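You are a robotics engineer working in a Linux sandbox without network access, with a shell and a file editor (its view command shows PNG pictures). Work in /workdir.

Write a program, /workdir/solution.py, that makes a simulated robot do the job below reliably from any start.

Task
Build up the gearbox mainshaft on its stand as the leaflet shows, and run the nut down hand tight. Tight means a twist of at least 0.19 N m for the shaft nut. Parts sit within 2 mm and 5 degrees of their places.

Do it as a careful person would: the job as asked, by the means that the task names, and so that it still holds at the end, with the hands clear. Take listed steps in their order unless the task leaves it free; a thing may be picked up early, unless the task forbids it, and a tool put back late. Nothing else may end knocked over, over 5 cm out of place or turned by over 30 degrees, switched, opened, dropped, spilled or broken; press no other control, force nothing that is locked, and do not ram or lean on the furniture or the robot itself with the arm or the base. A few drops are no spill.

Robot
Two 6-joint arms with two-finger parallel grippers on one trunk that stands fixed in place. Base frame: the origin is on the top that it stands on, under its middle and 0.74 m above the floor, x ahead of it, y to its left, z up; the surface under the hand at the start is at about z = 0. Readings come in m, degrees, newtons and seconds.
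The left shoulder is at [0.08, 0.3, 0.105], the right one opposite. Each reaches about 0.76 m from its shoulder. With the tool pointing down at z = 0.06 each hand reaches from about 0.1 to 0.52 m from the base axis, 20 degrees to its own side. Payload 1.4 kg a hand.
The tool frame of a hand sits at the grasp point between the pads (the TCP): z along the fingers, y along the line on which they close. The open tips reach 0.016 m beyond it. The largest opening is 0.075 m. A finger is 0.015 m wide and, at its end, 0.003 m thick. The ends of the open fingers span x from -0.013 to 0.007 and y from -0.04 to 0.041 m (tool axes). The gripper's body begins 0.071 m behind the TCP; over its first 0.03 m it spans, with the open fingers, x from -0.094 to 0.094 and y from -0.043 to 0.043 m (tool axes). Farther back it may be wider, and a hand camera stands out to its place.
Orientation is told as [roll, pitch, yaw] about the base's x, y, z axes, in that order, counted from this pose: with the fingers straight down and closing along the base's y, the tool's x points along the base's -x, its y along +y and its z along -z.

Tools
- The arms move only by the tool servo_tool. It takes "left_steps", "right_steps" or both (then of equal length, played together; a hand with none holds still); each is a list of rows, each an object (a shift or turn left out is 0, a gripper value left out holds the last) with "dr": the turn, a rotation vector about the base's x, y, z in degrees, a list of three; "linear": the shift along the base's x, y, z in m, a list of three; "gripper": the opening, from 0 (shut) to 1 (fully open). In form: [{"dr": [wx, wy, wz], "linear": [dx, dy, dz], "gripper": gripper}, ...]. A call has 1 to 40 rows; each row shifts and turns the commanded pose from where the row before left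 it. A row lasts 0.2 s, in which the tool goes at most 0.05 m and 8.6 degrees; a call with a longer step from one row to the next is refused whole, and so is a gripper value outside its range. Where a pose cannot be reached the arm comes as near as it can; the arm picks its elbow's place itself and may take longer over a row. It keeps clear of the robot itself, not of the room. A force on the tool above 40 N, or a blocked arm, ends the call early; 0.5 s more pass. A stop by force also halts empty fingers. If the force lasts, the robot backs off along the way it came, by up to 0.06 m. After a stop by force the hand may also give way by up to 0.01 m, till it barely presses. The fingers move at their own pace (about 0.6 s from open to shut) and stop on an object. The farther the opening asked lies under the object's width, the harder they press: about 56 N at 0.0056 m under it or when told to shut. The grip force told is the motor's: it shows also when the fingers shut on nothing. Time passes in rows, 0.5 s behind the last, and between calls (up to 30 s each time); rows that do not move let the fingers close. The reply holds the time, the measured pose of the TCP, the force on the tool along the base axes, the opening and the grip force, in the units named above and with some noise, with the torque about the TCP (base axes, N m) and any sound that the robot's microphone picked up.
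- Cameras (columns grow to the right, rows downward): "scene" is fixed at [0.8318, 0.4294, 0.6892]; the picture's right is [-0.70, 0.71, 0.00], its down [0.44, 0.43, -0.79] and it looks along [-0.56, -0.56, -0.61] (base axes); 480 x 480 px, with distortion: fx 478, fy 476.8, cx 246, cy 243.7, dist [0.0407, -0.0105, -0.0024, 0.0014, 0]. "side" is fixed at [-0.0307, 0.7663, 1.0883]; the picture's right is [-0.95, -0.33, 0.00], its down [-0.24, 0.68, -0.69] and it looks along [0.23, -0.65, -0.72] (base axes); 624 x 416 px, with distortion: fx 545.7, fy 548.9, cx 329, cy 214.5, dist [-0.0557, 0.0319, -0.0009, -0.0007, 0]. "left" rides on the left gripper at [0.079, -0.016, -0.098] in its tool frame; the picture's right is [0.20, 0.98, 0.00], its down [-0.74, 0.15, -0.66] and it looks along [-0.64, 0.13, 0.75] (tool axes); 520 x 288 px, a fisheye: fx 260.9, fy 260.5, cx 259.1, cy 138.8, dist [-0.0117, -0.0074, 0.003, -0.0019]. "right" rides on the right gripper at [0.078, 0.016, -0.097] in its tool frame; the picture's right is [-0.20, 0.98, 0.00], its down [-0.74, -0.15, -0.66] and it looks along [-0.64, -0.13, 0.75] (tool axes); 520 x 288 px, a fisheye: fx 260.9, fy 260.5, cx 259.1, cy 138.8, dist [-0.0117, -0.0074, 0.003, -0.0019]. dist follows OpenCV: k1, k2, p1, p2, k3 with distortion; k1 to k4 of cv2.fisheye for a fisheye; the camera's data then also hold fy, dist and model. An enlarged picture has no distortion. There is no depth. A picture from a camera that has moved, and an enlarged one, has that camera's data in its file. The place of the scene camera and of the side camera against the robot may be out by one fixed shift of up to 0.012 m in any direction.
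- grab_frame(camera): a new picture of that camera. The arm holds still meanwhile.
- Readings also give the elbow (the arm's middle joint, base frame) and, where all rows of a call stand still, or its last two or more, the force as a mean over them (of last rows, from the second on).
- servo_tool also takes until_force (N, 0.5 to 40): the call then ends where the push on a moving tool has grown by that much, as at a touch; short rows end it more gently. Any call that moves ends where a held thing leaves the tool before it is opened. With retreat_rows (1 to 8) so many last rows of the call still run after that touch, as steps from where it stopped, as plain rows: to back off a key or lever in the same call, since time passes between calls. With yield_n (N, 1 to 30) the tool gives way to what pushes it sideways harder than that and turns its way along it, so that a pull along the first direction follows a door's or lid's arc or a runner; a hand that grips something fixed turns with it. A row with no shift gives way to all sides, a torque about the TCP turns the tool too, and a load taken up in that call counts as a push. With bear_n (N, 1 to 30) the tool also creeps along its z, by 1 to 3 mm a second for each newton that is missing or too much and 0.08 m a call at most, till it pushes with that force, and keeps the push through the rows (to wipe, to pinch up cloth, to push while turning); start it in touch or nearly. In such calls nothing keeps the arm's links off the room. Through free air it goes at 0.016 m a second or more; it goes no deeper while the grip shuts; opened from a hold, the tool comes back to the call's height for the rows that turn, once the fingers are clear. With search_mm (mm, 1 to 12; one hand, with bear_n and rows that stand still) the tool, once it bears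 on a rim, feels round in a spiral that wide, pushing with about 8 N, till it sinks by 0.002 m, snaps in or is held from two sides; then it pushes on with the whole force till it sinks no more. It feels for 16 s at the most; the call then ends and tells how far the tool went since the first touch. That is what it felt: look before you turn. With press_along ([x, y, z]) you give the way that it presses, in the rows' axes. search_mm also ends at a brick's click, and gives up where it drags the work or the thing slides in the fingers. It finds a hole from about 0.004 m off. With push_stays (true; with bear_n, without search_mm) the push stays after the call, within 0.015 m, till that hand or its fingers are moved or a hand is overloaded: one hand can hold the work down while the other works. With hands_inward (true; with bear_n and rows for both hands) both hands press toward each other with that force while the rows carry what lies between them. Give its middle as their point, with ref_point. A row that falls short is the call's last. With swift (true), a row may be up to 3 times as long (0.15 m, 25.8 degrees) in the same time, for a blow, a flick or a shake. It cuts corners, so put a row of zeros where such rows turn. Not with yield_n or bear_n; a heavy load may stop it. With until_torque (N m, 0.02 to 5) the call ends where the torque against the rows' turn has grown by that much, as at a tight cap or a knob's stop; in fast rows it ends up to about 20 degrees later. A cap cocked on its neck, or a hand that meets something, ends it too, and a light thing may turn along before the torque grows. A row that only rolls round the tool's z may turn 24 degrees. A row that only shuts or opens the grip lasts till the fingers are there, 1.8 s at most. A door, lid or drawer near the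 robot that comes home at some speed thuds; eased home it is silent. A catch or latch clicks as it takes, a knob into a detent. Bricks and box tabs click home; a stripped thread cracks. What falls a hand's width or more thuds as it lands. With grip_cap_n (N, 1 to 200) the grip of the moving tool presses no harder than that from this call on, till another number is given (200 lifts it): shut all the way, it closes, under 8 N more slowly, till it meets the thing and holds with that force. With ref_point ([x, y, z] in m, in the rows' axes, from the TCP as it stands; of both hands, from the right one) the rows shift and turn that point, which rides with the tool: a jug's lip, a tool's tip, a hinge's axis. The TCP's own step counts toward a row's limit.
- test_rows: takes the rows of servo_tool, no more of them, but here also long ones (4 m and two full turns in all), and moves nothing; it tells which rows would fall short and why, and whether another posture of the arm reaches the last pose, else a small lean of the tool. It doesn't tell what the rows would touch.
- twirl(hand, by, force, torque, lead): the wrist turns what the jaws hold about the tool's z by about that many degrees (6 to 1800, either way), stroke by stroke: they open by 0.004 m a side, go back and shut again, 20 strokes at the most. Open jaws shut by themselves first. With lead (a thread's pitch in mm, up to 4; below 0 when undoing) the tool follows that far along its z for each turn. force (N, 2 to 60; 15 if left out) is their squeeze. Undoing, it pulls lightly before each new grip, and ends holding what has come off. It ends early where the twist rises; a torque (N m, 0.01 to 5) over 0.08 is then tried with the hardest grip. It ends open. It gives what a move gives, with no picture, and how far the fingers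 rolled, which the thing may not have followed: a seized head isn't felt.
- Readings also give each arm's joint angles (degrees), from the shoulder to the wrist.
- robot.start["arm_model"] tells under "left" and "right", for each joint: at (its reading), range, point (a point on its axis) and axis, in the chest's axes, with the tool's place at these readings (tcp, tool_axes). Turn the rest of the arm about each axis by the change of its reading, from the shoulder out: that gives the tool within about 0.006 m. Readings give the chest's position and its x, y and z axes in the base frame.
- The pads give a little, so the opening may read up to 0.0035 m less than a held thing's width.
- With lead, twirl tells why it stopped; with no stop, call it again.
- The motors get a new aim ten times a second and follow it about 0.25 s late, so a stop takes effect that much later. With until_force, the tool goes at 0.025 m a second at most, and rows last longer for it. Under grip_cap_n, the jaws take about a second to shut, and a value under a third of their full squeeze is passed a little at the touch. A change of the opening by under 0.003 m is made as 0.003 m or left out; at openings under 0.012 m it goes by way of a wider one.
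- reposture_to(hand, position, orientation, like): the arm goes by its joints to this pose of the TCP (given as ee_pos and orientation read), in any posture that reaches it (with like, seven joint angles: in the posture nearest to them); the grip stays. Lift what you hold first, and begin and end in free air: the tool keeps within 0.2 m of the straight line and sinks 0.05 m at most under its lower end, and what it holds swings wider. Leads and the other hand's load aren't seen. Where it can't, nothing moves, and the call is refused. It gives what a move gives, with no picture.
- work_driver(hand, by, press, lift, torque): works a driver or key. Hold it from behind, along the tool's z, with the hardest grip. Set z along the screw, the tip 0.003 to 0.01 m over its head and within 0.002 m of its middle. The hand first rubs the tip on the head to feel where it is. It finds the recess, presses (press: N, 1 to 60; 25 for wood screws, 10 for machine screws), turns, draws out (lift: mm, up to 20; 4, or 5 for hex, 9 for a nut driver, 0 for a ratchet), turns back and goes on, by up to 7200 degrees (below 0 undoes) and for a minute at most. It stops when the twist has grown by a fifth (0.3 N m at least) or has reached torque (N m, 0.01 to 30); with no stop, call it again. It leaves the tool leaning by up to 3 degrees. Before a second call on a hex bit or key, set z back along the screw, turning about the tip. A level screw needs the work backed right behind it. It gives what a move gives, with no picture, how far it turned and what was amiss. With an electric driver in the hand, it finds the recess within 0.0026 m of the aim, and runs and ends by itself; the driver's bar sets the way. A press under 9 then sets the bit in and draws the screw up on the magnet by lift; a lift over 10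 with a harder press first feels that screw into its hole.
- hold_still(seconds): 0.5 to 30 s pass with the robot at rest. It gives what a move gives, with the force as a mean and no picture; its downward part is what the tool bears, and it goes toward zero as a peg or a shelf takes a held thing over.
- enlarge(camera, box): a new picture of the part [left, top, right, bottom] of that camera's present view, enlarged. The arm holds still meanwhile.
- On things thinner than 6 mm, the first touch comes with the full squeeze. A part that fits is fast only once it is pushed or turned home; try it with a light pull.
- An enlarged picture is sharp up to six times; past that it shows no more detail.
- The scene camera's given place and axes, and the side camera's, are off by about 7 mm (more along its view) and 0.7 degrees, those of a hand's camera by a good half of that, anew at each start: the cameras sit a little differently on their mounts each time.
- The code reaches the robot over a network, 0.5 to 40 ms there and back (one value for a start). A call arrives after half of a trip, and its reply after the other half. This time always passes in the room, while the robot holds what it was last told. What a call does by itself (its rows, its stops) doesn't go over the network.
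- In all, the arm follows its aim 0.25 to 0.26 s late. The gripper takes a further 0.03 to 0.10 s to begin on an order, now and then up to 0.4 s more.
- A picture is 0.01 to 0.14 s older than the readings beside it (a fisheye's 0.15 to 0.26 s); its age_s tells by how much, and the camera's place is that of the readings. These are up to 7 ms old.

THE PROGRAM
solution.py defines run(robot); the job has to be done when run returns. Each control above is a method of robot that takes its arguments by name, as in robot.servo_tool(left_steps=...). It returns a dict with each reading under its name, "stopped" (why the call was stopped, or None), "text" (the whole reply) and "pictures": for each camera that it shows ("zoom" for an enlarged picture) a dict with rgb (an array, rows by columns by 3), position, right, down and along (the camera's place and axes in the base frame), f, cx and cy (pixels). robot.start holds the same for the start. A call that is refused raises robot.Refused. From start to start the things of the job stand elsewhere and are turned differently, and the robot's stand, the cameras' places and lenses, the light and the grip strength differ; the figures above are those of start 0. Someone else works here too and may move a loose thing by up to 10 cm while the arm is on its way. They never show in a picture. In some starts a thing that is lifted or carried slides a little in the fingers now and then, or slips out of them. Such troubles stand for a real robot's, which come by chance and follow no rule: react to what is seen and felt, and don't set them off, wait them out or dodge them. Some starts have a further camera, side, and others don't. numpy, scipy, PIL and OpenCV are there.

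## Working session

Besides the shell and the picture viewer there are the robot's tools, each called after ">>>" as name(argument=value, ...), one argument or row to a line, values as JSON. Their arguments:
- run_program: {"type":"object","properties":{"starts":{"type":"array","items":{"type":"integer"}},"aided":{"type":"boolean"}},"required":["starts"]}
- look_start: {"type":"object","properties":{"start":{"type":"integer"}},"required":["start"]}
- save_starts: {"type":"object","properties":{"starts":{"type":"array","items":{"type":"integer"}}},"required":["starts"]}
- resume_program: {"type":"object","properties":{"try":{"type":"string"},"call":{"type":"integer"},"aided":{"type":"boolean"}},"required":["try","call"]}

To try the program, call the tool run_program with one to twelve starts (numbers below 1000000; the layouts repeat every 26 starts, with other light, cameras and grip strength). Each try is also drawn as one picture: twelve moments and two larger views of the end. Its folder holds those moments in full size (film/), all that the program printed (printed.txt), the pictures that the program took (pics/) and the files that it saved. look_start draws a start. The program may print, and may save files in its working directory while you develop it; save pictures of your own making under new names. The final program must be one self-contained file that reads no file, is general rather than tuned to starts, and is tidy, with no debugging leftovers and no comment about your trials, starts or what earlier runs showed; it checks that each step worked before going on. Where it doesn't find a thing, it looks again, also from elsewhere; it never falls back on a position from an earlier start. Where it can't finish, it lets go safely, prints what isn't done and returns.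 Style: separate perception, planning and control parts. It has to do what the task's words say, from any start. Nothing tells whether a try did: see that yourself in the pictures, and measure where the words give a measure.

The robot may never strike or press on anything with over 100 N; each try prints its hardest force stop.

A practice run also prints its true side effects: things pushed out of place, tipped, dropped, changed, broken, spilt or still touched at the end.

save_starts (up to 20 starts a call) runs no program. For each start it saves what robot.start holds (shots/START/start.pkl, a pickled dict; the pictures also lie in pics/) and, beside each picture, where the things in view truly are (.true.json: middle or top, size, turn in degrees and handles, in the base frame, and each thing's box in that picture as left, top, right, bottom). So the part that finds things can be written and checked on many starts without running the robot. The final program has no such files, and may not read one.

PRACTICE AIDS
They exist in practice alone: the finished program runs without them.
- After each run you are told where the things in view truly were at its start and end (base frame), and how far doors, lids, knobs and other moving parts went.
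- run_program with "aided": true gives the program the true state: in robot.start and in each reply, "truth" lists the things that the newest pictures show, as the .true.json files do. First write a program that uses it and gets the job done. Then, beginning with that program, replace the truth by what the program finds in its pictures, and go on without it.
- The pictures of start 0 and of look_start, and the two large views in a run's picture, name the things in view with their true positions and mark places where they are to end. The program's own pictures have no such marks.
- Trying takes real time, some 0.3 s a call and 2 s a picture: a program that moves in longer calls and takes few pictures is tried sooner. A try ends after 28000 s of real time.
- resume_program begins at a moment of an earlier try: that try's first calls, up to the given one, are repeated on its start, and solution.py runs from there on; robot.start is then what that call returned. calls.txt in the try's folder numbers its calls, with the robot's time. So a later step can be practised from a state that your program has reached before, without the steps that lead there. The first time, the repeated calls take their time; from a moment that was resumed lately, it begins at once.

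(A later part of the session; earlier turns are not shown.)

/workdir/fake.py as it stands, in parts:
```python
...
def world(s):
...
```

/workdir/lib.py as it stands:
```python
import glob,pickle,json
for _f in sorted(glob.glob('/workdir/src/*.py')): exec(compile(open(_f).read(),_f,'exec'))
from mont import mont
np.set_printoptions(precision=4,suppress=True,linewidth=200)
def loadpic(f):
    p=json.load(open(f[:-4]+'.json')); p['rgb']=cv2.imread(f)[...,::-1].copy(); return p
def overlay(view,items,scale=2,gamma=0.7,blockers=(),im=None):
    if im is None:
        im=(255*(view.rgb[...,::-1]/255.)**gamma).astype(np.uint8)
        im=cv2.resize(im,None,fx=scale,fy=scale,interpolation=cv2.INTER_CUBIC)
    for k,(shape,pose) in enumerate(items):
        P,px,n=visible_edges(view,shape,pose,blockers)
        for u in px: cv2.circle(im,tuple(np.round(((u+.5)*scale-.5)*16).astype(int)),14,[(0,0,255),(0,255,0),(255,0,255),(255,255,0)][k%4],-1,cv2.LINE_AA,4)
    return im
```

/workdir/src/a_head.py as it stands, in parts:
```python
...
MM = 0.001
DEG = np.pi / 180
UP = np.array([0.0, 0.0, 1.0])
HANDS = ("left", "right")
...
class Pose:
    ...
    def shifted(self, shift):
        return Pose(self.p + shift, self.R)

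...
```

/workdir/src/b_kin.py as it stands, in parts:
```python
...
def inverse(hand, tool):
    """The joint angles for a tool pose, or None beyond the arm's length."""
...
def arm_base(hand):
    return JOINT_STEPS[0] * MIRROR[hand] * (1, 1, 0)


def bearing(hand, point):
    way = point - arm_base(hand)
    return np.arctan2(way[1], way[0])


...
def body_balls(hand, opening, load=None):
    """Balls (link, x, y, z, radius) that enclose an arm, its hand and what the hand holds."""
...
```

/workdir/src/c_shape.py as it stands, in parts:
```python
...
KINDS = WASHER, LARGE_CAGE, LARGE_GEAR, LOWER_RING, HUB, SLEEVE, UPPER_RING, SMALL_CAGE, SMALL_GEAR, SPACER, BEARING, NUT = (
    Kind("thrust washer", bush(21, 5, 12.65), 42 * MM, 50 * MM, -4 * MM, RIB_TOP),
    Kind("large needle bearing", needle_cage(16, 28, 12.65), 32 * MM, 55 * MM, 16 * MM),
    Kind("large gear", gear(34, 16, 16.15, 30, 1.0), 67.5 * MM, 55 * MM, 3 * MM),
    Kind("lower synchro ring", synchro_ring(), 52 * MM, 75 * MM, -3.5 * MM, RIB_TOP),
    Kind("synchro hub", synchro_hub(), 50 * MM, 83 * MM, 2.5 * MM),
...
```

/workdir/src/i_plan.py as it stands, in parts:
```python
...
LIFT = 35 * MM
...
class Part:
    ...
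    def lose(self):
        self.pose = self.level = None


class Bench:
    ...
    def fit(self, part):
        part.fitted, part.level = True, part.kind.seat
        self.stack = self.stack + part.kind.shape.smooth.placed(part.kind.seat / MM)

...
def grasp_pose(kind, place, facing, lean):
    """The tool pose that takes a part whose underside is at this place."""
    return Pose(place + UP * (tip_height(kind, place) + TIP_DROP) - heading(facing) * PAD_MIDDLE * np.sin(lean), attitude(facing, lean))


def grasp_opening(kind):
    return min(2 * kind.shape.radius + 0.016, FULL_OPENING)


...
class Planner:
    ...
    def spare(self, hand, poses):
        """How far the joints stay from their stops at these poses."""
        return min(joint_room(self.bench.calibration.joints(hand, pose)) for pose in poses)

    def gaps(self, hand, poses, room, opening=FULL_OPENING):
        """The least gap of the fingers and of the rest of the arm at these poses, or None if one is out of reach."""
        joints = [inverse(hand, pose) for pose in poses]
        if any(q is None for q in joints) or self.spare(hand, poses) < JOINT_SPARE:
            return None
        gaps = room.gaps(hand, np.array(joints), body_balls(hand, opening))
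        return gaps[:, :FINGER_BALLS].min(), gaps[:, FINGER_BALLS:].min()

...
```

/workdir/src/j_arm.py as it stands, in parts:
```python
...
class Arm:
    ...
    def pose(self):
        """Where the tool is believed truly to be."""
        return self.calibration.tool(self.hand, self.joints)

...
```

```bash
            facing = bearing(hand, place) + swerve
            askew = abs(wrap(facing - self.bench.board.yaw, np.pi)) if place[2] > 0.012 and self.bench.board else 0
            cost = 0.3 * swerve ** 2 + 1.5 * askew ** 2 + stretch(hand, place)
            cost += sum(np.exp(-(wrap(facing - failed.facing) ** 2 + 4 * (lean - failed.lean) ** 2) / 0.1) for failed in part.failed if failed.hand == hand)
            if askew > 50 * DEG or any(option.cost < cost for option in options):
                continue
            tool = grasp_pose(kind, place, facing, lean)
            poses = [tool.shifted(-tool.axis * back) for back in (0, 0.025, 0.06)] + [tool.shifted(UP * LIFT)]
            gaps = self.gaps(hand, poses, room, grasp_opening(kind))
            if gaps and gaps[0] > -2 * MM and gaps[1] > 4 * MM:
                cost += 2 * max(0, 1 - gaps[0] / 0.008) ** 2 + 3 * max(0, 1 - gaps[1] / 0.025) ** 2
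                options.append(Grasp(hand, facing, lean, cost + 2 * max(0, 1 - self.spare(hand, poses) / (15 * DEG)) ** 2))
        return cheapest(options)

    def shaft_cost(self, hand, kind, lean, facings, room):
        """The cost of working on the shaft facing these ways, or None if the hand cannot."""
        stand = self.bench.stand.p
        poses = [grasp_pose(kind, stand + UP * z, facing, lean) for z in (max(kind.seat, 0.06), SHAFT_TOP + 0.015) for facing in facings]
        gaps = self.gaps(hand, poses, room)
        if not gaps or min(gaps) < 0.012:
            return None
        liked = 35 if kind is WASHER else 30 if kind.seat < 0.07 else 20 if kind is NUT else 25
        return (3 * max(0, 1 - gaps[1] / 0.035) ** 2 + 3 * max(0, 1 - self.spare(hand, poses) / (18 * DEG)) ** 2
                + stretch(hand, stand) + ((lean / DEG - liked) / 15) ** 2)

    def approach(self, hand, kind, lean):
        """The best side from which a hand that leans so brings a part down the shaft, or None."""
        room, options = self.room(hand, shaft=False), []
        turns = {HUB: np.array([-35, 35]) * DEG, SLEEVE: np.array([-15, 15]) * DEG}.get(kind, np.zeros(1))
        for swerve in np.arange(-60, 61, 10) * DEG:
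            facing = bearing(hand, self.bench.stand.p) + swerve
            cost = self.shaft_cost(hand, kind, lean, facing + turns, room)
            options.append(cost is not None and Grasp(hand, facing, lean, cost + 0.3 * swerve ** 2))
        return cheapest(options)

    def sweep(self, hand, lean):
        """The best strokes with which a hand that leans so turns the nut, or None."""
        room, options = self.room(hand, shaft=False), []
        for swerve, span in itertools.product(np.arange(-40, 41, 10) * DEG, (120 * DEG, 60 * DEG)):
            facings = bearing(hand, self.bench.stand.p) + swerve + np.array([0.5, 0, -0.5]) * (span + 16 * DEG)
            cost = self.shaft_cost(hand, NUT, lean, facings, room)
            options.append(cost is not None and Sweep(hand, facings[1] + span / 2, facings[1] - span / 2, lean, cost + 0.3 * swerve ** 2 + 1.5 * (span < 2)))
        return cheapest(options)

    def best_at_shaft(self, kind):
        """The best approach or sweep of either hand for a part that is on the shaft."""
        best = cheapest(self.at_shaft(hand, kind, lean) for hand in HANDS for lean in self.LEANS)
        if best is None:
            raise Hopeless("the shaft is out of reach")
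        return best

    def at_shaft(self, hand, kind, lean):
        return self.sweep(hand, lean) if kind is NUT else self.approach(hand, kind, lean)

    def resting_places(self, part, toward):
        """Free places on the bench for a part, those near these points first."""
        places = BENCH_CELLS[(BENCH_CELLS[:, 0] > 0.14) & (abs(BENCH_CELLS[:, 1]) < 0.34)] * (1, 1, 0)
        room = self.bench.room(without=part)
        gaps = np.min([room.distance(places + UP * z) for z in (0.003, 0.06)], 0) - part.kind.shape.radius
        cost = sum(12 * np.abs(np.linalg.norm(places - point, axis=1) - 0.28) ** 1.5 for point in toward) + 3 * np.maximum(0, 1 - gaps / 0.05) ** 2
        return [place for k in np.argsort(cost) if gaps[k] > 0.018 for place in [places[k]]][:12]

    def resting_place(self, hand, part, lean):
        """Where the hand can set a part down, and the way it faces there: where it lay, if it can."""
        for place in [part.last_place] + self.resting_places(part, [arm_base(hand)]):
            grasp = self.grasp(hand, part, place, lean)
            if grasp and self.bench.room(without=part).distance(place + UP * 0.02) > part.kind.shape.radius * (place[2] < 0.012):
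                return place, grasp.facing
        raise Trouble(f"there is no place for the {part.kind.name}")

    def fetching(self, part):
        """The grasp that takes a loose part, and where to set it down, facing which way, if the other hand is to fit it."""
        kind = part.kind
        fitting = {(hand, lean): self.at_shaft(hand, kind, lean) for hand in HANDS for lean in self.LEANS}

        def direct(place, hands):
            grasps = [self.grasp(hand, part, place, lean) for (hand, lean), fit in fitting.items() if fit and hand in hands]
            return cheapest(replace(grasp, cost=grasp.cost + fitting[grasp.hand, grasp.lean].cost) for grasp in grasps if grasp)

        best, plan = direct(part.pose.p, HANDS), (None, None)
        if best is None or (best.cost > RELAY_COST + 1 and not kind.rest):
            for hand in HANDS:
                takes = [grasp for lean in self.LEANS[2:] for grasp in [self.grasp(hand, part, part.pose.p, lean)] if grasp]
                for place in self.resting_places(part, map(arm_base, HANDS)) if takes else []:
                    second = direct(place, [other_hand(hand)])
                    for take in takes if second else []:
                        put = self.grasp(hand, part, place, take.lean)
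                        cost = put and take.cost + put.cost + second.cost + RELAY_COST + (take.lean / DEG - 20) ** 2 / 900
                        if put and (best is None or cost < best.cost):
                            best, plan = replace(take, cost=cost), (place, put.facing)
        if best is None:
            raise Trouble(f"the {kind.name} cannot be reached")
        return best, *plan
'''
s=s.replace("LIFT = 35 * MM\n","LIFT = 35 * MM\nRELAY_COST = 2.0\n")
open('src/i_plan.py','w').write(s)
sub('src/a_head.py','import dataclass','import dataclass, replace')
sub('src/m_fit.py','self.planner.best_approach(part.kind)','self.planner.best_at_shaft(part.kind)')
sub('src/n_nut.py','self.planner.best_sweep()','self.planner.best_at_shaft(NUT)')
sub('src/n_nut.py','TIGHT = 0.42\n','TIGHT = 0.42\nNUT_RUNNING = 0.08\n')
sub('src/j_arm.py','''    def servo(self''','''    def twist_about(self, point):
        """The torque on the tool about the upright line through a point of the tool."""
        return self.read("wrist_torque")[2] - np.cross(self.pose.R @ point, self.read("contact_force"))[2]

    def servo(self''')
sub('src/j_arm.py','''        if free and not stop:
''','''        if free and stop:
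            raise Trouble(f"the {self.hand} hand was stopped ({stop})")
        if free:
''')
sub('src/j_arm.py','''            if self.run([np.where(sense == 0, self.aim, aim)]):
                return False
''','''            stop = self.run([np.where(sense == 0, self.aim, aim)])
            if stop:
                raise Trouble(f"the {self.hand} hand was stopped ({stop})")
''')
sub('src/j_arm.py','''        return reply["stopped"] or''','''        return reply["stopped"] or''')
E
cat > fake.py <<'E'
from lib import *
from common import truth,start
ST=pickle.load(open('/workdir/stands.pkl','rb')); ST[23]=np.array([.30,0,0]); ST[22]=np.array([.30,-.1,0])
NM={'synchro ring down':LOWER_RING,'synchro ring up':UPPER_RING,**{k.name:k for k in KINDS}}
class FA:
    def __init__(s,hand): s.hand=hand; s.pose=raised_pose(hand,0); s.width=.075
def world(s):
    C=Calibration(); C.guess_stand(Pose(ST[s%26],turn(UP*(45*DEG if s%26==15 else 0)))); B=Bench(C); B.stand_found=True; B.unseen=0
    T={}
    for q in (s%26+26,s%26):
        if q<40: T.update(truth(q))
    for n,t in T.items():
        P=Pose((*t['centre'][:2],0),turn(UP*t['yaw']*DEG))
        if n in NM: B.parts[NM[n]].lies_at(P.shifted(UP*NM[n].rest),.005)
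        elif n=='leaflet': B.leaflet=P
        elif n=='parts board': B.board=P
    PL=Planner(B,{h:FA(h) for h in HANDS}); PL.choose_parking()
    for h in HANDS: PL.arms[h].pose=PL.parking[h]
    return B,PL
E
cat > t37.py <<'E'
from fake import *
import sys,time
for s in map(int,sys.argv[1:]):
    B,P=world(s); out=[]; t=time.time()
    for k,part in B.parts.items():
        try:
            g,place,f=P.fetching(part); o='%s%d/%.1f'%(g.hand[0],round(g.lean/DEG),g.cost)
            if place is not None:
                part.lies_at(Pose(place),.003); g,place2,f=P.fetching(part); o+='>%s%d/%.1f'%(g.hand[0],round(g.lean/DEG),g.cost)+'!!'*(place2 is not None)
        except Trouble: o='NONE'
        out.append(o); part.lose(); B.fit(part)
    print(s,*out,'%.0fs'%(time.time()-t),flush=True)
E
(python3 t37.py $(seq 0 12) > v/p1.txt &  python3 t37.py $(seq 13 25) > v/p2.txt; wait); cat v/p1.txt v/p2.txt
```

```text
0 r35/0.7 r30/0.0 l40/2.8 r25/0.2 r25/0.5 r25/0.8 r25/0.1 r25/0.3 r25/0.0 r25/0.1 NONE r25/2.0 2s
1 l35/0.7 r30/0.4 l30/0.2 l25/0.8 r30/0.4 l25/0.7 l25/0.4 r25/0.3 r25/0.3 r25/0.7 r20/1.1 l25/2.1 2s
2 r35/0.2 r30/0.0 r30/0.4 r25/0.1 r25/0.2 l20/2.3>r25/0.0 r20/0.6 r25/0.0 r25/0.0 l40/4.6 r25/0.0 r25/2.9 3s
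3 r35/1.3 r30/0.3 l30/1.0 r25/0.9 r25/1.0 l30/1.5 r25/0.6 r20/0.4 r25/0.1 r25/0.0 r25/0.0 l35/3.3 3s
4 l35/1.5 r30/0.0 r25/0.3 r25/0.9 r25/0.1 l30/1.1 r25/0.1 r25/0.0 r25/0.0 r25/0.0 r25/0.2 r25/2.5 2s
5 r35/0.3 r30/0.1 r30/0.3 r25/0.1 r25/0.4 r25/0.3 r20/0.5 NONE r25/0.2 r25/0.0 r25/0.2 r25/3.1 2s
6 l35/1.4 r30/0.0 r30/0.0 r25/1.2 r25/0.0 l30/1.3 r25/0.4 r25/0.7 r25/0.0 r25/0.0 r25/0.1 l30/4.1 2s
7 r35/0.9 r30/0.0 r30/0.8 r25/0.3 r25/0.3 l30/1.0 r25/0.0 r25/0.0 r25/0.1 l30/1.9 r25/0.1 r25/3.2 3s
8 l35/1.1 NONE l30/1.0 l30/1.2 r25/0.0 r25/1.0 l30/1.0 r25/0.1 r25/0.0 r25/0.1 r25/0.4 l10/5.2>r25/1.7 3s
9 r35/1.3 r30/0.1 r30/0.0 r25/0.7 r25/0.0 l30/1.0 r25/0.0 r20/0.9 r25/0.1 r15/1.2 r10/4.2>r25/0.1 NONE 3s
10 r35/1.4 r30/0.1 l30/0.6 r25/0.7 l30/0.8 r25/1.0 r25/0.0 r25/0.0 r25/0.1 r25/0.1 r25/0.0 l30/3.0 3s
11 l35/1.3 r30/0.1 l30/0.8 l30/1.2 r15/1.7 r25/0.1 r25/0.6 r25/0.0 r25/0.1 r25/0.5 r25/0.0 r25/1.9 2s
12 r35/0.4 r30/0.1 r30/0.7 r25/0.1 r25/0.1 r25/1.4 r20/0.3 r25/0.0 r25/0.0 r25/0.0 r25/0.1 r30/3.6 2s
13 r35/0.5 r30/0.0 r30/0.2 r25/0.2 r25/0.1 r35/2.2 r25/0.1 NONE r25/0.0 r25/0.0 r25/0.1 r25/2.5 2s
14 l35/1.0 r30/0.0 r30/0.0 l30/1.1 r25/0.0 l30/1.6 l30/0.9 r25/0.6 r25/0.1 r15/1.2 r25/0.1 r25/2.6 2s
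15 l35/1.0 l30/0.0 l40/2.4 l25/0.3 l25/0.5 l25/1.2 l25/0.0 l25/0.1 l25/0.0 l35/1.1 l25/0.5 l25/3.2 2s
16 r35/1.4 r30/0.0 r30/0.9 r25/0.7 r25/1.4 l30/1.0 r25/0.0 r25/0.0 r25/0.0 r25/0.0 r20/0.4 l35/3.8 3s
17 r35/1.3 NONE r30/0.4 r25/0.6 NONE r25/0.1 r25/0.1 r15/1.7 r25/0.1 r25/0.0 r25/0.1 r30/2.5 2s
18 r35/0.5 r30/0.5 r30/0.2 r25/0.2 r25/0.2 r30/1.6 r25/0.1 r25/0.0 r25/0.1 r25/0.0 r15/1.1 l20/3.8>r25/1.8 2s
19 l35/0.4 l30/0.1 l30/0.0 l25/0.6 l25/0.0 l25/0.0 l25/0.4 l25/0.1 r30/1.0 l30/1.0 r30/2.0 l25/2.3 2s
20 r35/1.5 r30/0.0 r15/1.7 l30/1.1 r25/0.5 r25/0.0 l30/1.0 NONE r25/0.0 r25/0.1 r25/0.4 l35/3.7 3s
21 l35/1.3 r30/0.0 r30/0.5 r25/1.0 r25/0.0 l30/1.3 r25/0.3 r25/0.0 r25/0.0 r25/0.0 r15/2.1 r25/2.0 2s
22 l35/1.2 r30/0.0 r30/0.0 r25/0.7 r10/7.4>r25/0.4 r25/0.6 r25/0.1 r25/0.1 r25/0.1 r25/0.5 r25/0.1 r25/2.6 3s
23 l35/0.8 r30/0.3 l30/0.2 l25/0.7 r25/0.6 l25/0.3 l25/0.4 l25/0.2 r25/0.2 r25/0.2 r25/0.2 l25/2.1 2s
24 r35/1.2 r30/0.2 r30/0.0 r25/0.6 r25/0.7 l35/1.6 r25/0.1 r25/0.0 r15/1.3 r20/0.3 r25/0.0 r25/3.6 3s
25 r35/1.1 r30/0.2 r30/0.1 r25/0.4 r25/0.4 r30/1.7 r25/0.0 r15/1.7 r25/0.2 r25/0.0 r25/0.0 r25/2.5 2s
```

```bash
cd /workdir && cat > t38.py <<'E'
from fake import *
for s,k in ((0,BEARING),(5,SMALL_CAGE),(8,LARGE_CAGE),(9,NUT),(13,SMALL_CAGE),(17,LARGE_CAGE),(17,HUB),(20,SMALL_CAGE),(22,HUB),(9,BEARING),(2,SPACER)):
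    B,P=world(s)
    for q in KINDS[:KINDS.index(k)]: B.parts[q].lose(); B.fit(B.parts[q])
    part=B.parts[k]; p=part.pose.p; print('==',s,k.name,p[:2],[round(np.linalg.norm(p-arm_base(h)),3) for h in HANDS])
    for h in HANDS:
        room=P.room(h,without=part); res=[]
        for lean in np.arange(-20,50,5):
            for sw in np.arange(-130,131,10):
                tool=grasp_pose(k,p,bearing(h,p)+sw*DEG,lean*DEG); poses=[tool.shifted(-tool.axis*b) for b in (0,.025,.06)]+[tool.shifted(UP*LIFT)]
                J=[inverse(h,t) for t in poses]
                if any(q is None for q in J): continue
                sp=P.spare(h,poses); g=room.gaps(h,np.array(J),body_balls(h,grasp_opening(k)))
                res.append((min(sp/DEG-5,(g[:,:14].min()+.002)/MM*2,(g[:,14:].min()-.004)/MM),lean,sw,round(sp/DEG),round(g[:,:14].min()/MM),round(g[:,14:].min()/MM),int(g[:,14:].min(0).argmin()+14),int(g[:,14:].min(1).argmin())))
        res.sort(reverse=True); print(h,*[tuple(int(x) for x in r[1:]) for r in res[:5]])
E
python3 t38.py
```

```text
== 0 ball bearing [ 0.167 -0.312] [np.float64(0.621), np.float64(0.108)]
left (40, -10, 8, -11, 0, 16, 0) (45, -30, 11, -11, 10, 16, 0) (45, -10, 25, -11, 0, 16, 0) (40, -20, 1, -12, 3, 16, 0) (45, -20, 20, -12, 5, 16, 0)
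right (-5, -50, 14, 5, 18, 19, 0) (-10, -50, 14, 9, 18, 19, 0) (-15, -60, 13, 5, 28, 19, 0) (-15, -50, 13, 13, 19, 19, 0) (-20, -60, 12, 8, 29, 19, 0)
== 5 small needle bearing [ 0.158 -0.273] [np.float64(0.581), np.float64(0.102)]
left (45, -40, 25, 1, 13, 19, 0) (45, -50, 10, 6, 6, 19, 0) (45, -30, 34, -3, 18, 16, 0) (45, -20, 40, -6, 13, 16, 0) (40, -40, 14, -6, 15, 16, 0)
right (-5, -50, 12, 3, 13, 19, 0) (-10, -50, 11, 7, 13, 19, 0) (-10, -60, 11, 1, 17, 14, 0) (-15, -50, 11, 11, 14, 19, 0) (-15, -60, 11, 5, 23, 14, 0)
== 8 large needle bearing [ 0.133 -0.353] [np.float64(0.657), np.float64(0.09)]
left
right (-15, -50, 8, 0, 7, 19, 0) (-20, -50, 8, 4, 10, 19, 0) (-20, -60, 8, -3, 17, 19, 0) (-20, -40, 7, 9, 1, 19, 0) (-10, -50, 9, -4, 5, 19, 0)
== 9 shaft nut [0.163 0.313] [np.float64(0.104), np.float64(0.622)]
left (-5, 50, 13, 3, 15, 19, 0) (-10, 50, 12, 8, 15, 19, 0) (-15, 50, 12, 12, 16, 19, 0) (-15, 60, 11, 4, 25, 15, 0) (-20, 60, 11, 8, 26, 19, 0)
right (40, 10, 6, -9, -3, 17, 0) (45, 10, 23, -9, -2, 17, 0) (45, 30, 9, -9, 2, 19, 0) (40, 20, -2, -10, 0, 17, 0) (45, 20, 19, -10, 2, 17, 0)
== 13 small needle bearing [ 0.159 -0.312] [np.float64(0.62), np.float64(0.1)]
left (40, -10, 7, -8, -5, 16, 0) (45, -10, 24, -9, -5, 16, 0) (45, -30, 10, -10, 5, 16, 0) (40, -20, -1, -10, -3, 16, 0) (45, -20, 19, -10, 0, 16, 0)
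right (-5, -50, 12, 1, 12, 19, 0) (-10, -50, 11, 5, 11, 19, 0) (-15, -50, 10, 9, 13, 19, 0) (-15, -60, 10, 3, 21, 14, 0) (-20, -60, 10, 6, 23, 19, 0)
== 17 large needle bearing [ 0.394 -0.564] [np.float64(0.926), np.float64(0.426)]
left
right (45, 40, 53, -19, 27, 19, 0) (40, 40, 53, -20, 29, 16, 0) (35, 40, 47, -20, 20, 16, 0) (30, 40, 42, -21, 10, 16, 0) (25, 40, 36, -22, 1, 16, 0)
== 17 synchro hub [ 0.404 -0.279] [np.float64(0.673), np.float64(0.345)]
left
right (45, 0, 29, -36, -1, 19, 0) (40, 0, 35, -36, 11, 19, 0) (35, 0, 41, -37, 4, 16, 0) (45, -10, 30, -37, -7, 19, 0) (30, 0, 47, -37, -6, 16, 0)
== 20 small needle bearing [ 0.135 -0.259] [np.float64(0.564), np.float64(0.085)]
left (45, -50, 23, -2, 2, 19, 2) (-20, 130, -5, 15, -4, 19, 0) (45, -40, 34, -7, 16, 16, 0) (45, -60, 1, 4, -10, 19, 2) (-15, 130, -9, 15, -12, 19, 0)
right (-20, -50, 9, 1, 4, 19, 0) (-15, -50, 9, -3, 1, 19, 0) (-20, -40, 9, 5, -3, 19, 0) (-20, -60, 9, -6, 11, 19, 0) (-10, -50, 10, -8, 1, 19, 0)
== 22 synchro hub [ 0.173 -0.281] [np.float64(0.592), np.float64(0.115)]
left (45, -30, 30, 0, 14, 19, 0) (40, -40, 7, -2, 5, 19, 2) (45, -20, 36, -3, 14, 19, 0) (35, 0, 15, -3, 8, 16, 0) (40, 0, 30, -3, 8, 16, 0)
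right (0, -50, 16, 7, 22, 14, 0) (-5, -50, 15, 11, 23, 19, 0) (-5, -60, 15, 4, 22, 14, 0) (-10, -50, 14, 15, 23, 19, 0) (-10, -60, 14, 7, 28, 14, 0)
== 9 ball bearing [ 0.119 -0.406] [np.float64(0.708), np.float64(0.121)]
left
right (5, -50, 17, 7, 21, 14, 0) (0, -50, 16, 13, 28, 14, 0) (0, -60, 16, 6, 22, 14, 0) (-5, -50, 16, 16, 28, 19, 0) (-5, -40, 16, 16, 14, 19, 0)
== 2 spacer [ 0.129 -0.231] [np.float64(0.535), np.float64(0.098)]
left (35, -50, 24, 4, 17, 16, 0) (40, -40, 41, 5, 16, 19, 0) (45, -40, 48, 14, 14, 19, 0) (45, -30, 54, 7, 11, 19, 0) (40, -50, 32, 12, 11, 19, 0)
right (0, -40, 14, 0, -1, 19, 0) (-5, -50, 13, -2, -1, 23, 0) (-20, -70, 11, -5, 9, 23, 0) (-10, -60, 13, -5, -3, 23, 0) (5, -40, 14, -6, 1, 19, 0)
```

```bash
cd /workdir && ls && wc -l src/*.py x/* && cat build.py && cat x/debug.py
```

```text
build.py
bundle.py
common.py
e1.py
e2.py
e3.py
explib.py
fake.py
kin.py
lib.py
mont.py
partfit0.pkl
partfit1.pkl
parts0.py
pics
runs
selfxy.pkl
shots
solution.py
src
standfit.pkl
standobs.pkl
standpar.pkl
stands.pkl
start0
sv.py
t1.py
t10.py
t11.py
t12.py
t13.py
t14.py
t15.py
t16.py
t17.py
t18.py
t19.py
t2.py
t20.py
t21.py
t22.py
t23.py
t24.py
t25.py
t26.py
t27.py
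t28.py
t29.py
t3.py
t30.py
t31.py
t32.py
t33.py
t34.py
t35.py
t36.py
t37.py
t38.py
t4.py
t5.py
t6.py
t7.py
t8.py
t9.py
v
x
   110 src/a_head.py
   117 src/b_kin.py
   256 src/c_shape.py
   197 src/d_view.py
    63 src/e_calib.py
   172 src/f_find.py
   129 src/g_eyes.py
   103 src/h_room.py
   343 src/i_plan.py
   196 src/j_arm.py
   147 src/k_job.py
   105 src/l_carry.py
   185 src/m_fit.py
   132 src/n_nut.py
    23 x/aided.py
    16 x/all.py
    88 x/debug.py
    26 x/fric.py
   258 x/k_job_old.txt
    27 x/nut.py
    18 x/self.py
    48 x/stand.py
    11 x/stiff.py
    20 x/survey.py
     1 x/table.py
  2791 total
"""build.py [extra.py ...] [RUN:CALL]: src/*.py (+ experiments, + a checkpoint) -> solution.py"""
import glob,sys,pickle,base64,zlib
files=sorted(glob.glob('/workdir/src/*.py'))+[a for a in sys.argv[1:] if ':' not in a]
text='\n\n\n'.join(open(f).read().strip('\n') for f in files)+'\n'
cp=[a for a in sys.argv[1:] if ':' in a]
if cp:
    run,n=cp[0].split(':'); C=pickle.load(open(f'/workdir/runs/{run}/cp.pkl','rb'))
    if not n or int(n) not in C: print({k:pickle.loads(v)['tag'] for k,v in C.items()}); sys.exit()
    text+='CP=%r\n'%base64.b64encode(zlib.compress(C[int(n)])).decode()
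elif len(sys.argv)>1: text+='CP=None\n'
open('/workdir/solution.py','w').write(text)
compile(text,'solution.py','exec'); print(len(text.splitlines()),'lines')
import os,dis,builtins,types,re,tempfile
os.chdir(tempfile.mkdtemp()); G={}; code=compile(text,'solution.py','exec'); exec(code,G)
def walk(c):
    for i in dis.get_instructions(c):
        if i.opname=='LOAD_GLOBAL' and i.argval not in G and not hasattr(builtins,i.argval): print('UNDEFINED',i.argval,c.co_name)
    for k in c.co_consts:
        if isinstance(k,types.CodeType): walk(k)
walk(code)
known=set(re.findall(r'def (\w+)',text))|set(re.findall(r'\.(\w+)(?:, [\w.]+)* (?:[-+]?=)',text))|set(re.findall(r'self\.(\w+)(?=[^\n]* = )',text))|set(re.findall(r'^    (\w+)(?:, \w+)*(?::| =)',text,re.M))|{'BORDER'}
for n in sorted(set(re.findall(r'(?:self|arm|bench|planner|eyes|part|kind)\.(\w+)',text))-known): print('UNKNOWN ATTR',n)
import pickle,time
np.set_printoptions(precision=1,suppress=True,linewidth=200)
DBG=dict(n=0,f=None,save=True)
_call=Rig.call
def call(self,control,**kw):
    DBG['n']+=1; r=_call(self,control,**kw)
    if control=='servo_tool' and (r['stopped'] or 'out of reach' in r['text']): say('STOP',r['stopped'],r['text'][:300].split('t:')[0])
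    if control=='test_rows' and 'fall short' in r['text']: say('SHORT',r['text'][:300])
    return r
Rig.call=call
_locate=locate
def locate(view,shape,prior,cov,blockers=(),spin_known=True):
    f=_locate(view,shape,prior,cov,blockers,spin_known)
    if DBG['save'] and sys._getframe(1).f_code.co_name!='<genexpr>':
        draw(view,shape,f,blockers)
    DBG['fit']=f; return f
def draw(view,shape,f,blockers):
        if not hasattr(view,'dbg'): view.dbg=np.ascontiguousarray((255*(view.rgb[...,::-1]/255.)**.75).astype(np.uint8)); view.k=0; view.n=DBG['n']
        for u in visible_edges(view,shape,f.pose,blockers)[1]: cv2.circle(view.dbg,tuple(np.round((view.size-1-u if 0 else u)*16).astype(int)),12,[(0,0,255),(0,255,0),(255,0,255)][view.k%3],-1,cv2.LINE_AA,4)
        view.k+=1; view.txt=getattr(view,'txt','%d'%view.n)+' %.2f'%f.score; im=view.dbg[::-1,::-1].copy(); cv2.putText(im,view.txt,(3,30),0,.6,(0,255,255),2)
        cv2.imwrite('o%04d.jpg'%view.n,im,[1,88])
def trace(cls,name,fmt):
    g=getattr(cls,name)
    def w(self,*a,**k):
        n=DBG['n']; r=g(self,*a,**k); t=fmt(self,r,DBG['n']-n,*a,**k)
        if t: say(name,t)
        return r
    setattr(cls,name,w)
def P6(d): return '%s mm %s deg'%(d[:3]/MM,d[3:]/DEG)
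NAMES={'thrust washer':WASHER,**{k.name:k for k in KINDS}}
def kind_of(t): return (UPPER_RING if t['tilt']>90 else LOWER_RING) if t['name']=='synchro ring' else NAMES.get(t['name'])
LOG=[]; CPS={}
_servo=Arm.servo
def servo(self,rows,**o):
    r=_servo(self,rows,**o); self._last=len(LOG)
    LOG.append(dict(n=DBG['n'],hand=self.hand,q=inverse(self.hand,self.read_pose),w=np.r_[self.read('contact_force'),self.read('wrist_torque')],width=self.width,rows=len(rows),stop=r,
      part=DBG['f'].part.kind.name if DBG['f'].part else None,sag=self.sag.copy(),play=self.play.copy(),aim=self.aim,by=sys._getframe(2).f_code.co_name))
    return r
Arm.servo=servo
_run=Arm.run
def run_(self,*a,**k):
    r=_run(self,*a,**k); LOG[-1]['aim']=self.aim; LOG[-1]['by']=sys._getframe(1).f_code.co_name; return r
Arm.run=run_
import sys
def _enc(o):
    if isinstance(o,Pose): return ('Pose',o.p,o.R)
    if isinstance(o,Kind): return ('Kind',KINDS.index(o))
    if isinstance(o,Part): return ('Part',KINDS.index(o.kind))
    if isinstance(o,dict): return {k:_enc(v) for k,v in o.items()}
    return o
def _dec(o,F):
    if isinstance(o,tuple) and len(o) and isinstance(o[0],str): return Pose(*o[1:]) if o[0]=='Pose' else KINDS[o[1]] if o[0]=='Kind' else F.bench.parts[KINDS[o[1]]]
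    if isinstance(o,dict): return {k:_dec(v,F) for k,v in o.items()}
    return o
_SKIP=('rig','calibration','arms','eyes','bench','planner','parts','stack','lenses')
def _objs(F): return [F,F.calibration,F.eyes,F.bench,F.planner,*F.arms.values(),*F.bench.parts.values()]
def checkpoint(tag):
    F=DBG['f']
    CPS[DBG['n']]=pickle.dumps(dict(tag=tag,n=DBG['n'],objs=[_enc({k:v for k,v in vars(o).items() if k not in _SKIP}) for o in _objs(F)]))
def begin(robot):
    F=DBG['f']=Fitter(robot); return F
def restore(robot):
    import base64,zlib
    st=pickle.loads(zlib.decompress(base64.b64decode(CP)))
    F=begin(robot); DBG['n']=st['n']
    for o,d in zip(_objs(F),st['objs']): vars(o).update(_dec(d,F))
    for p in F.bench.parts.values():
        if p.fitted: F.bench.fit(p)
    return F
def mark(*names):
    for name in names:
        def w(self,*a,_g=getattr(Fitter,name),_n=name,**k): checkpoint(_n); return _g(self,*a,**k)
        setattr(Fitter,name,w)
def dump(): pickle.dump(LOG,open('log.pkl','wb')); pickle.dump(CPS,open('cp.pkl','wb'))

_pos=Eyes.part_on_shaft
def pos(self,view,kind,stand,stack):
    r=_pos(self,view,kind,stand,stack); st=view.camera().inv@stand; draw(view,kind.shape,Fit(st@r[0],0,r[1],0),view.blockers+[(stack,st)]); return r
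Eyes.part_on_shaft=pos
trace(Arm,'bear',lambda s,r,n,pose,point,force,*a,**k:'%.0fN %s F%s T%s'%(np.linalg.norm(force),P6((s.pose@Pose(point)).minus(pose@Pose(point))),np.array(s.read('contact_force')),np.array(s.read('wrist_torque'))))
trace(Fitter,'press',lambda s,r,n,arm,st,h,l:'to %.1f short %.1f'%(h/MM,r/MM))
QUIET=open('trace.txt','w')
def say(*a):
    r=DBG['f'].rig; t='%5.0fs #%d'%(r.reading['t'],DBG['n']); print(t,*a,file=QUIET,flush=True)
    if a[0] in LOUD or str(a[0])[:3] in ('===','!!!'): print(t,*a)
LOUD={'STOP','SHORT','see_fitted'}
trace(Eyes,'find_stand',lambda s,r,n,h,*a:'%s %s n=%d %.2f %d %s'%(h,r,n,DBG['fit'].score,DBG['fit'].count,s.calibration.stand().p/MM))
trace(Fitter,'visit',lambda s,r,n,h,p:'%s %s %s'%(h,r,p.p/MM))
```

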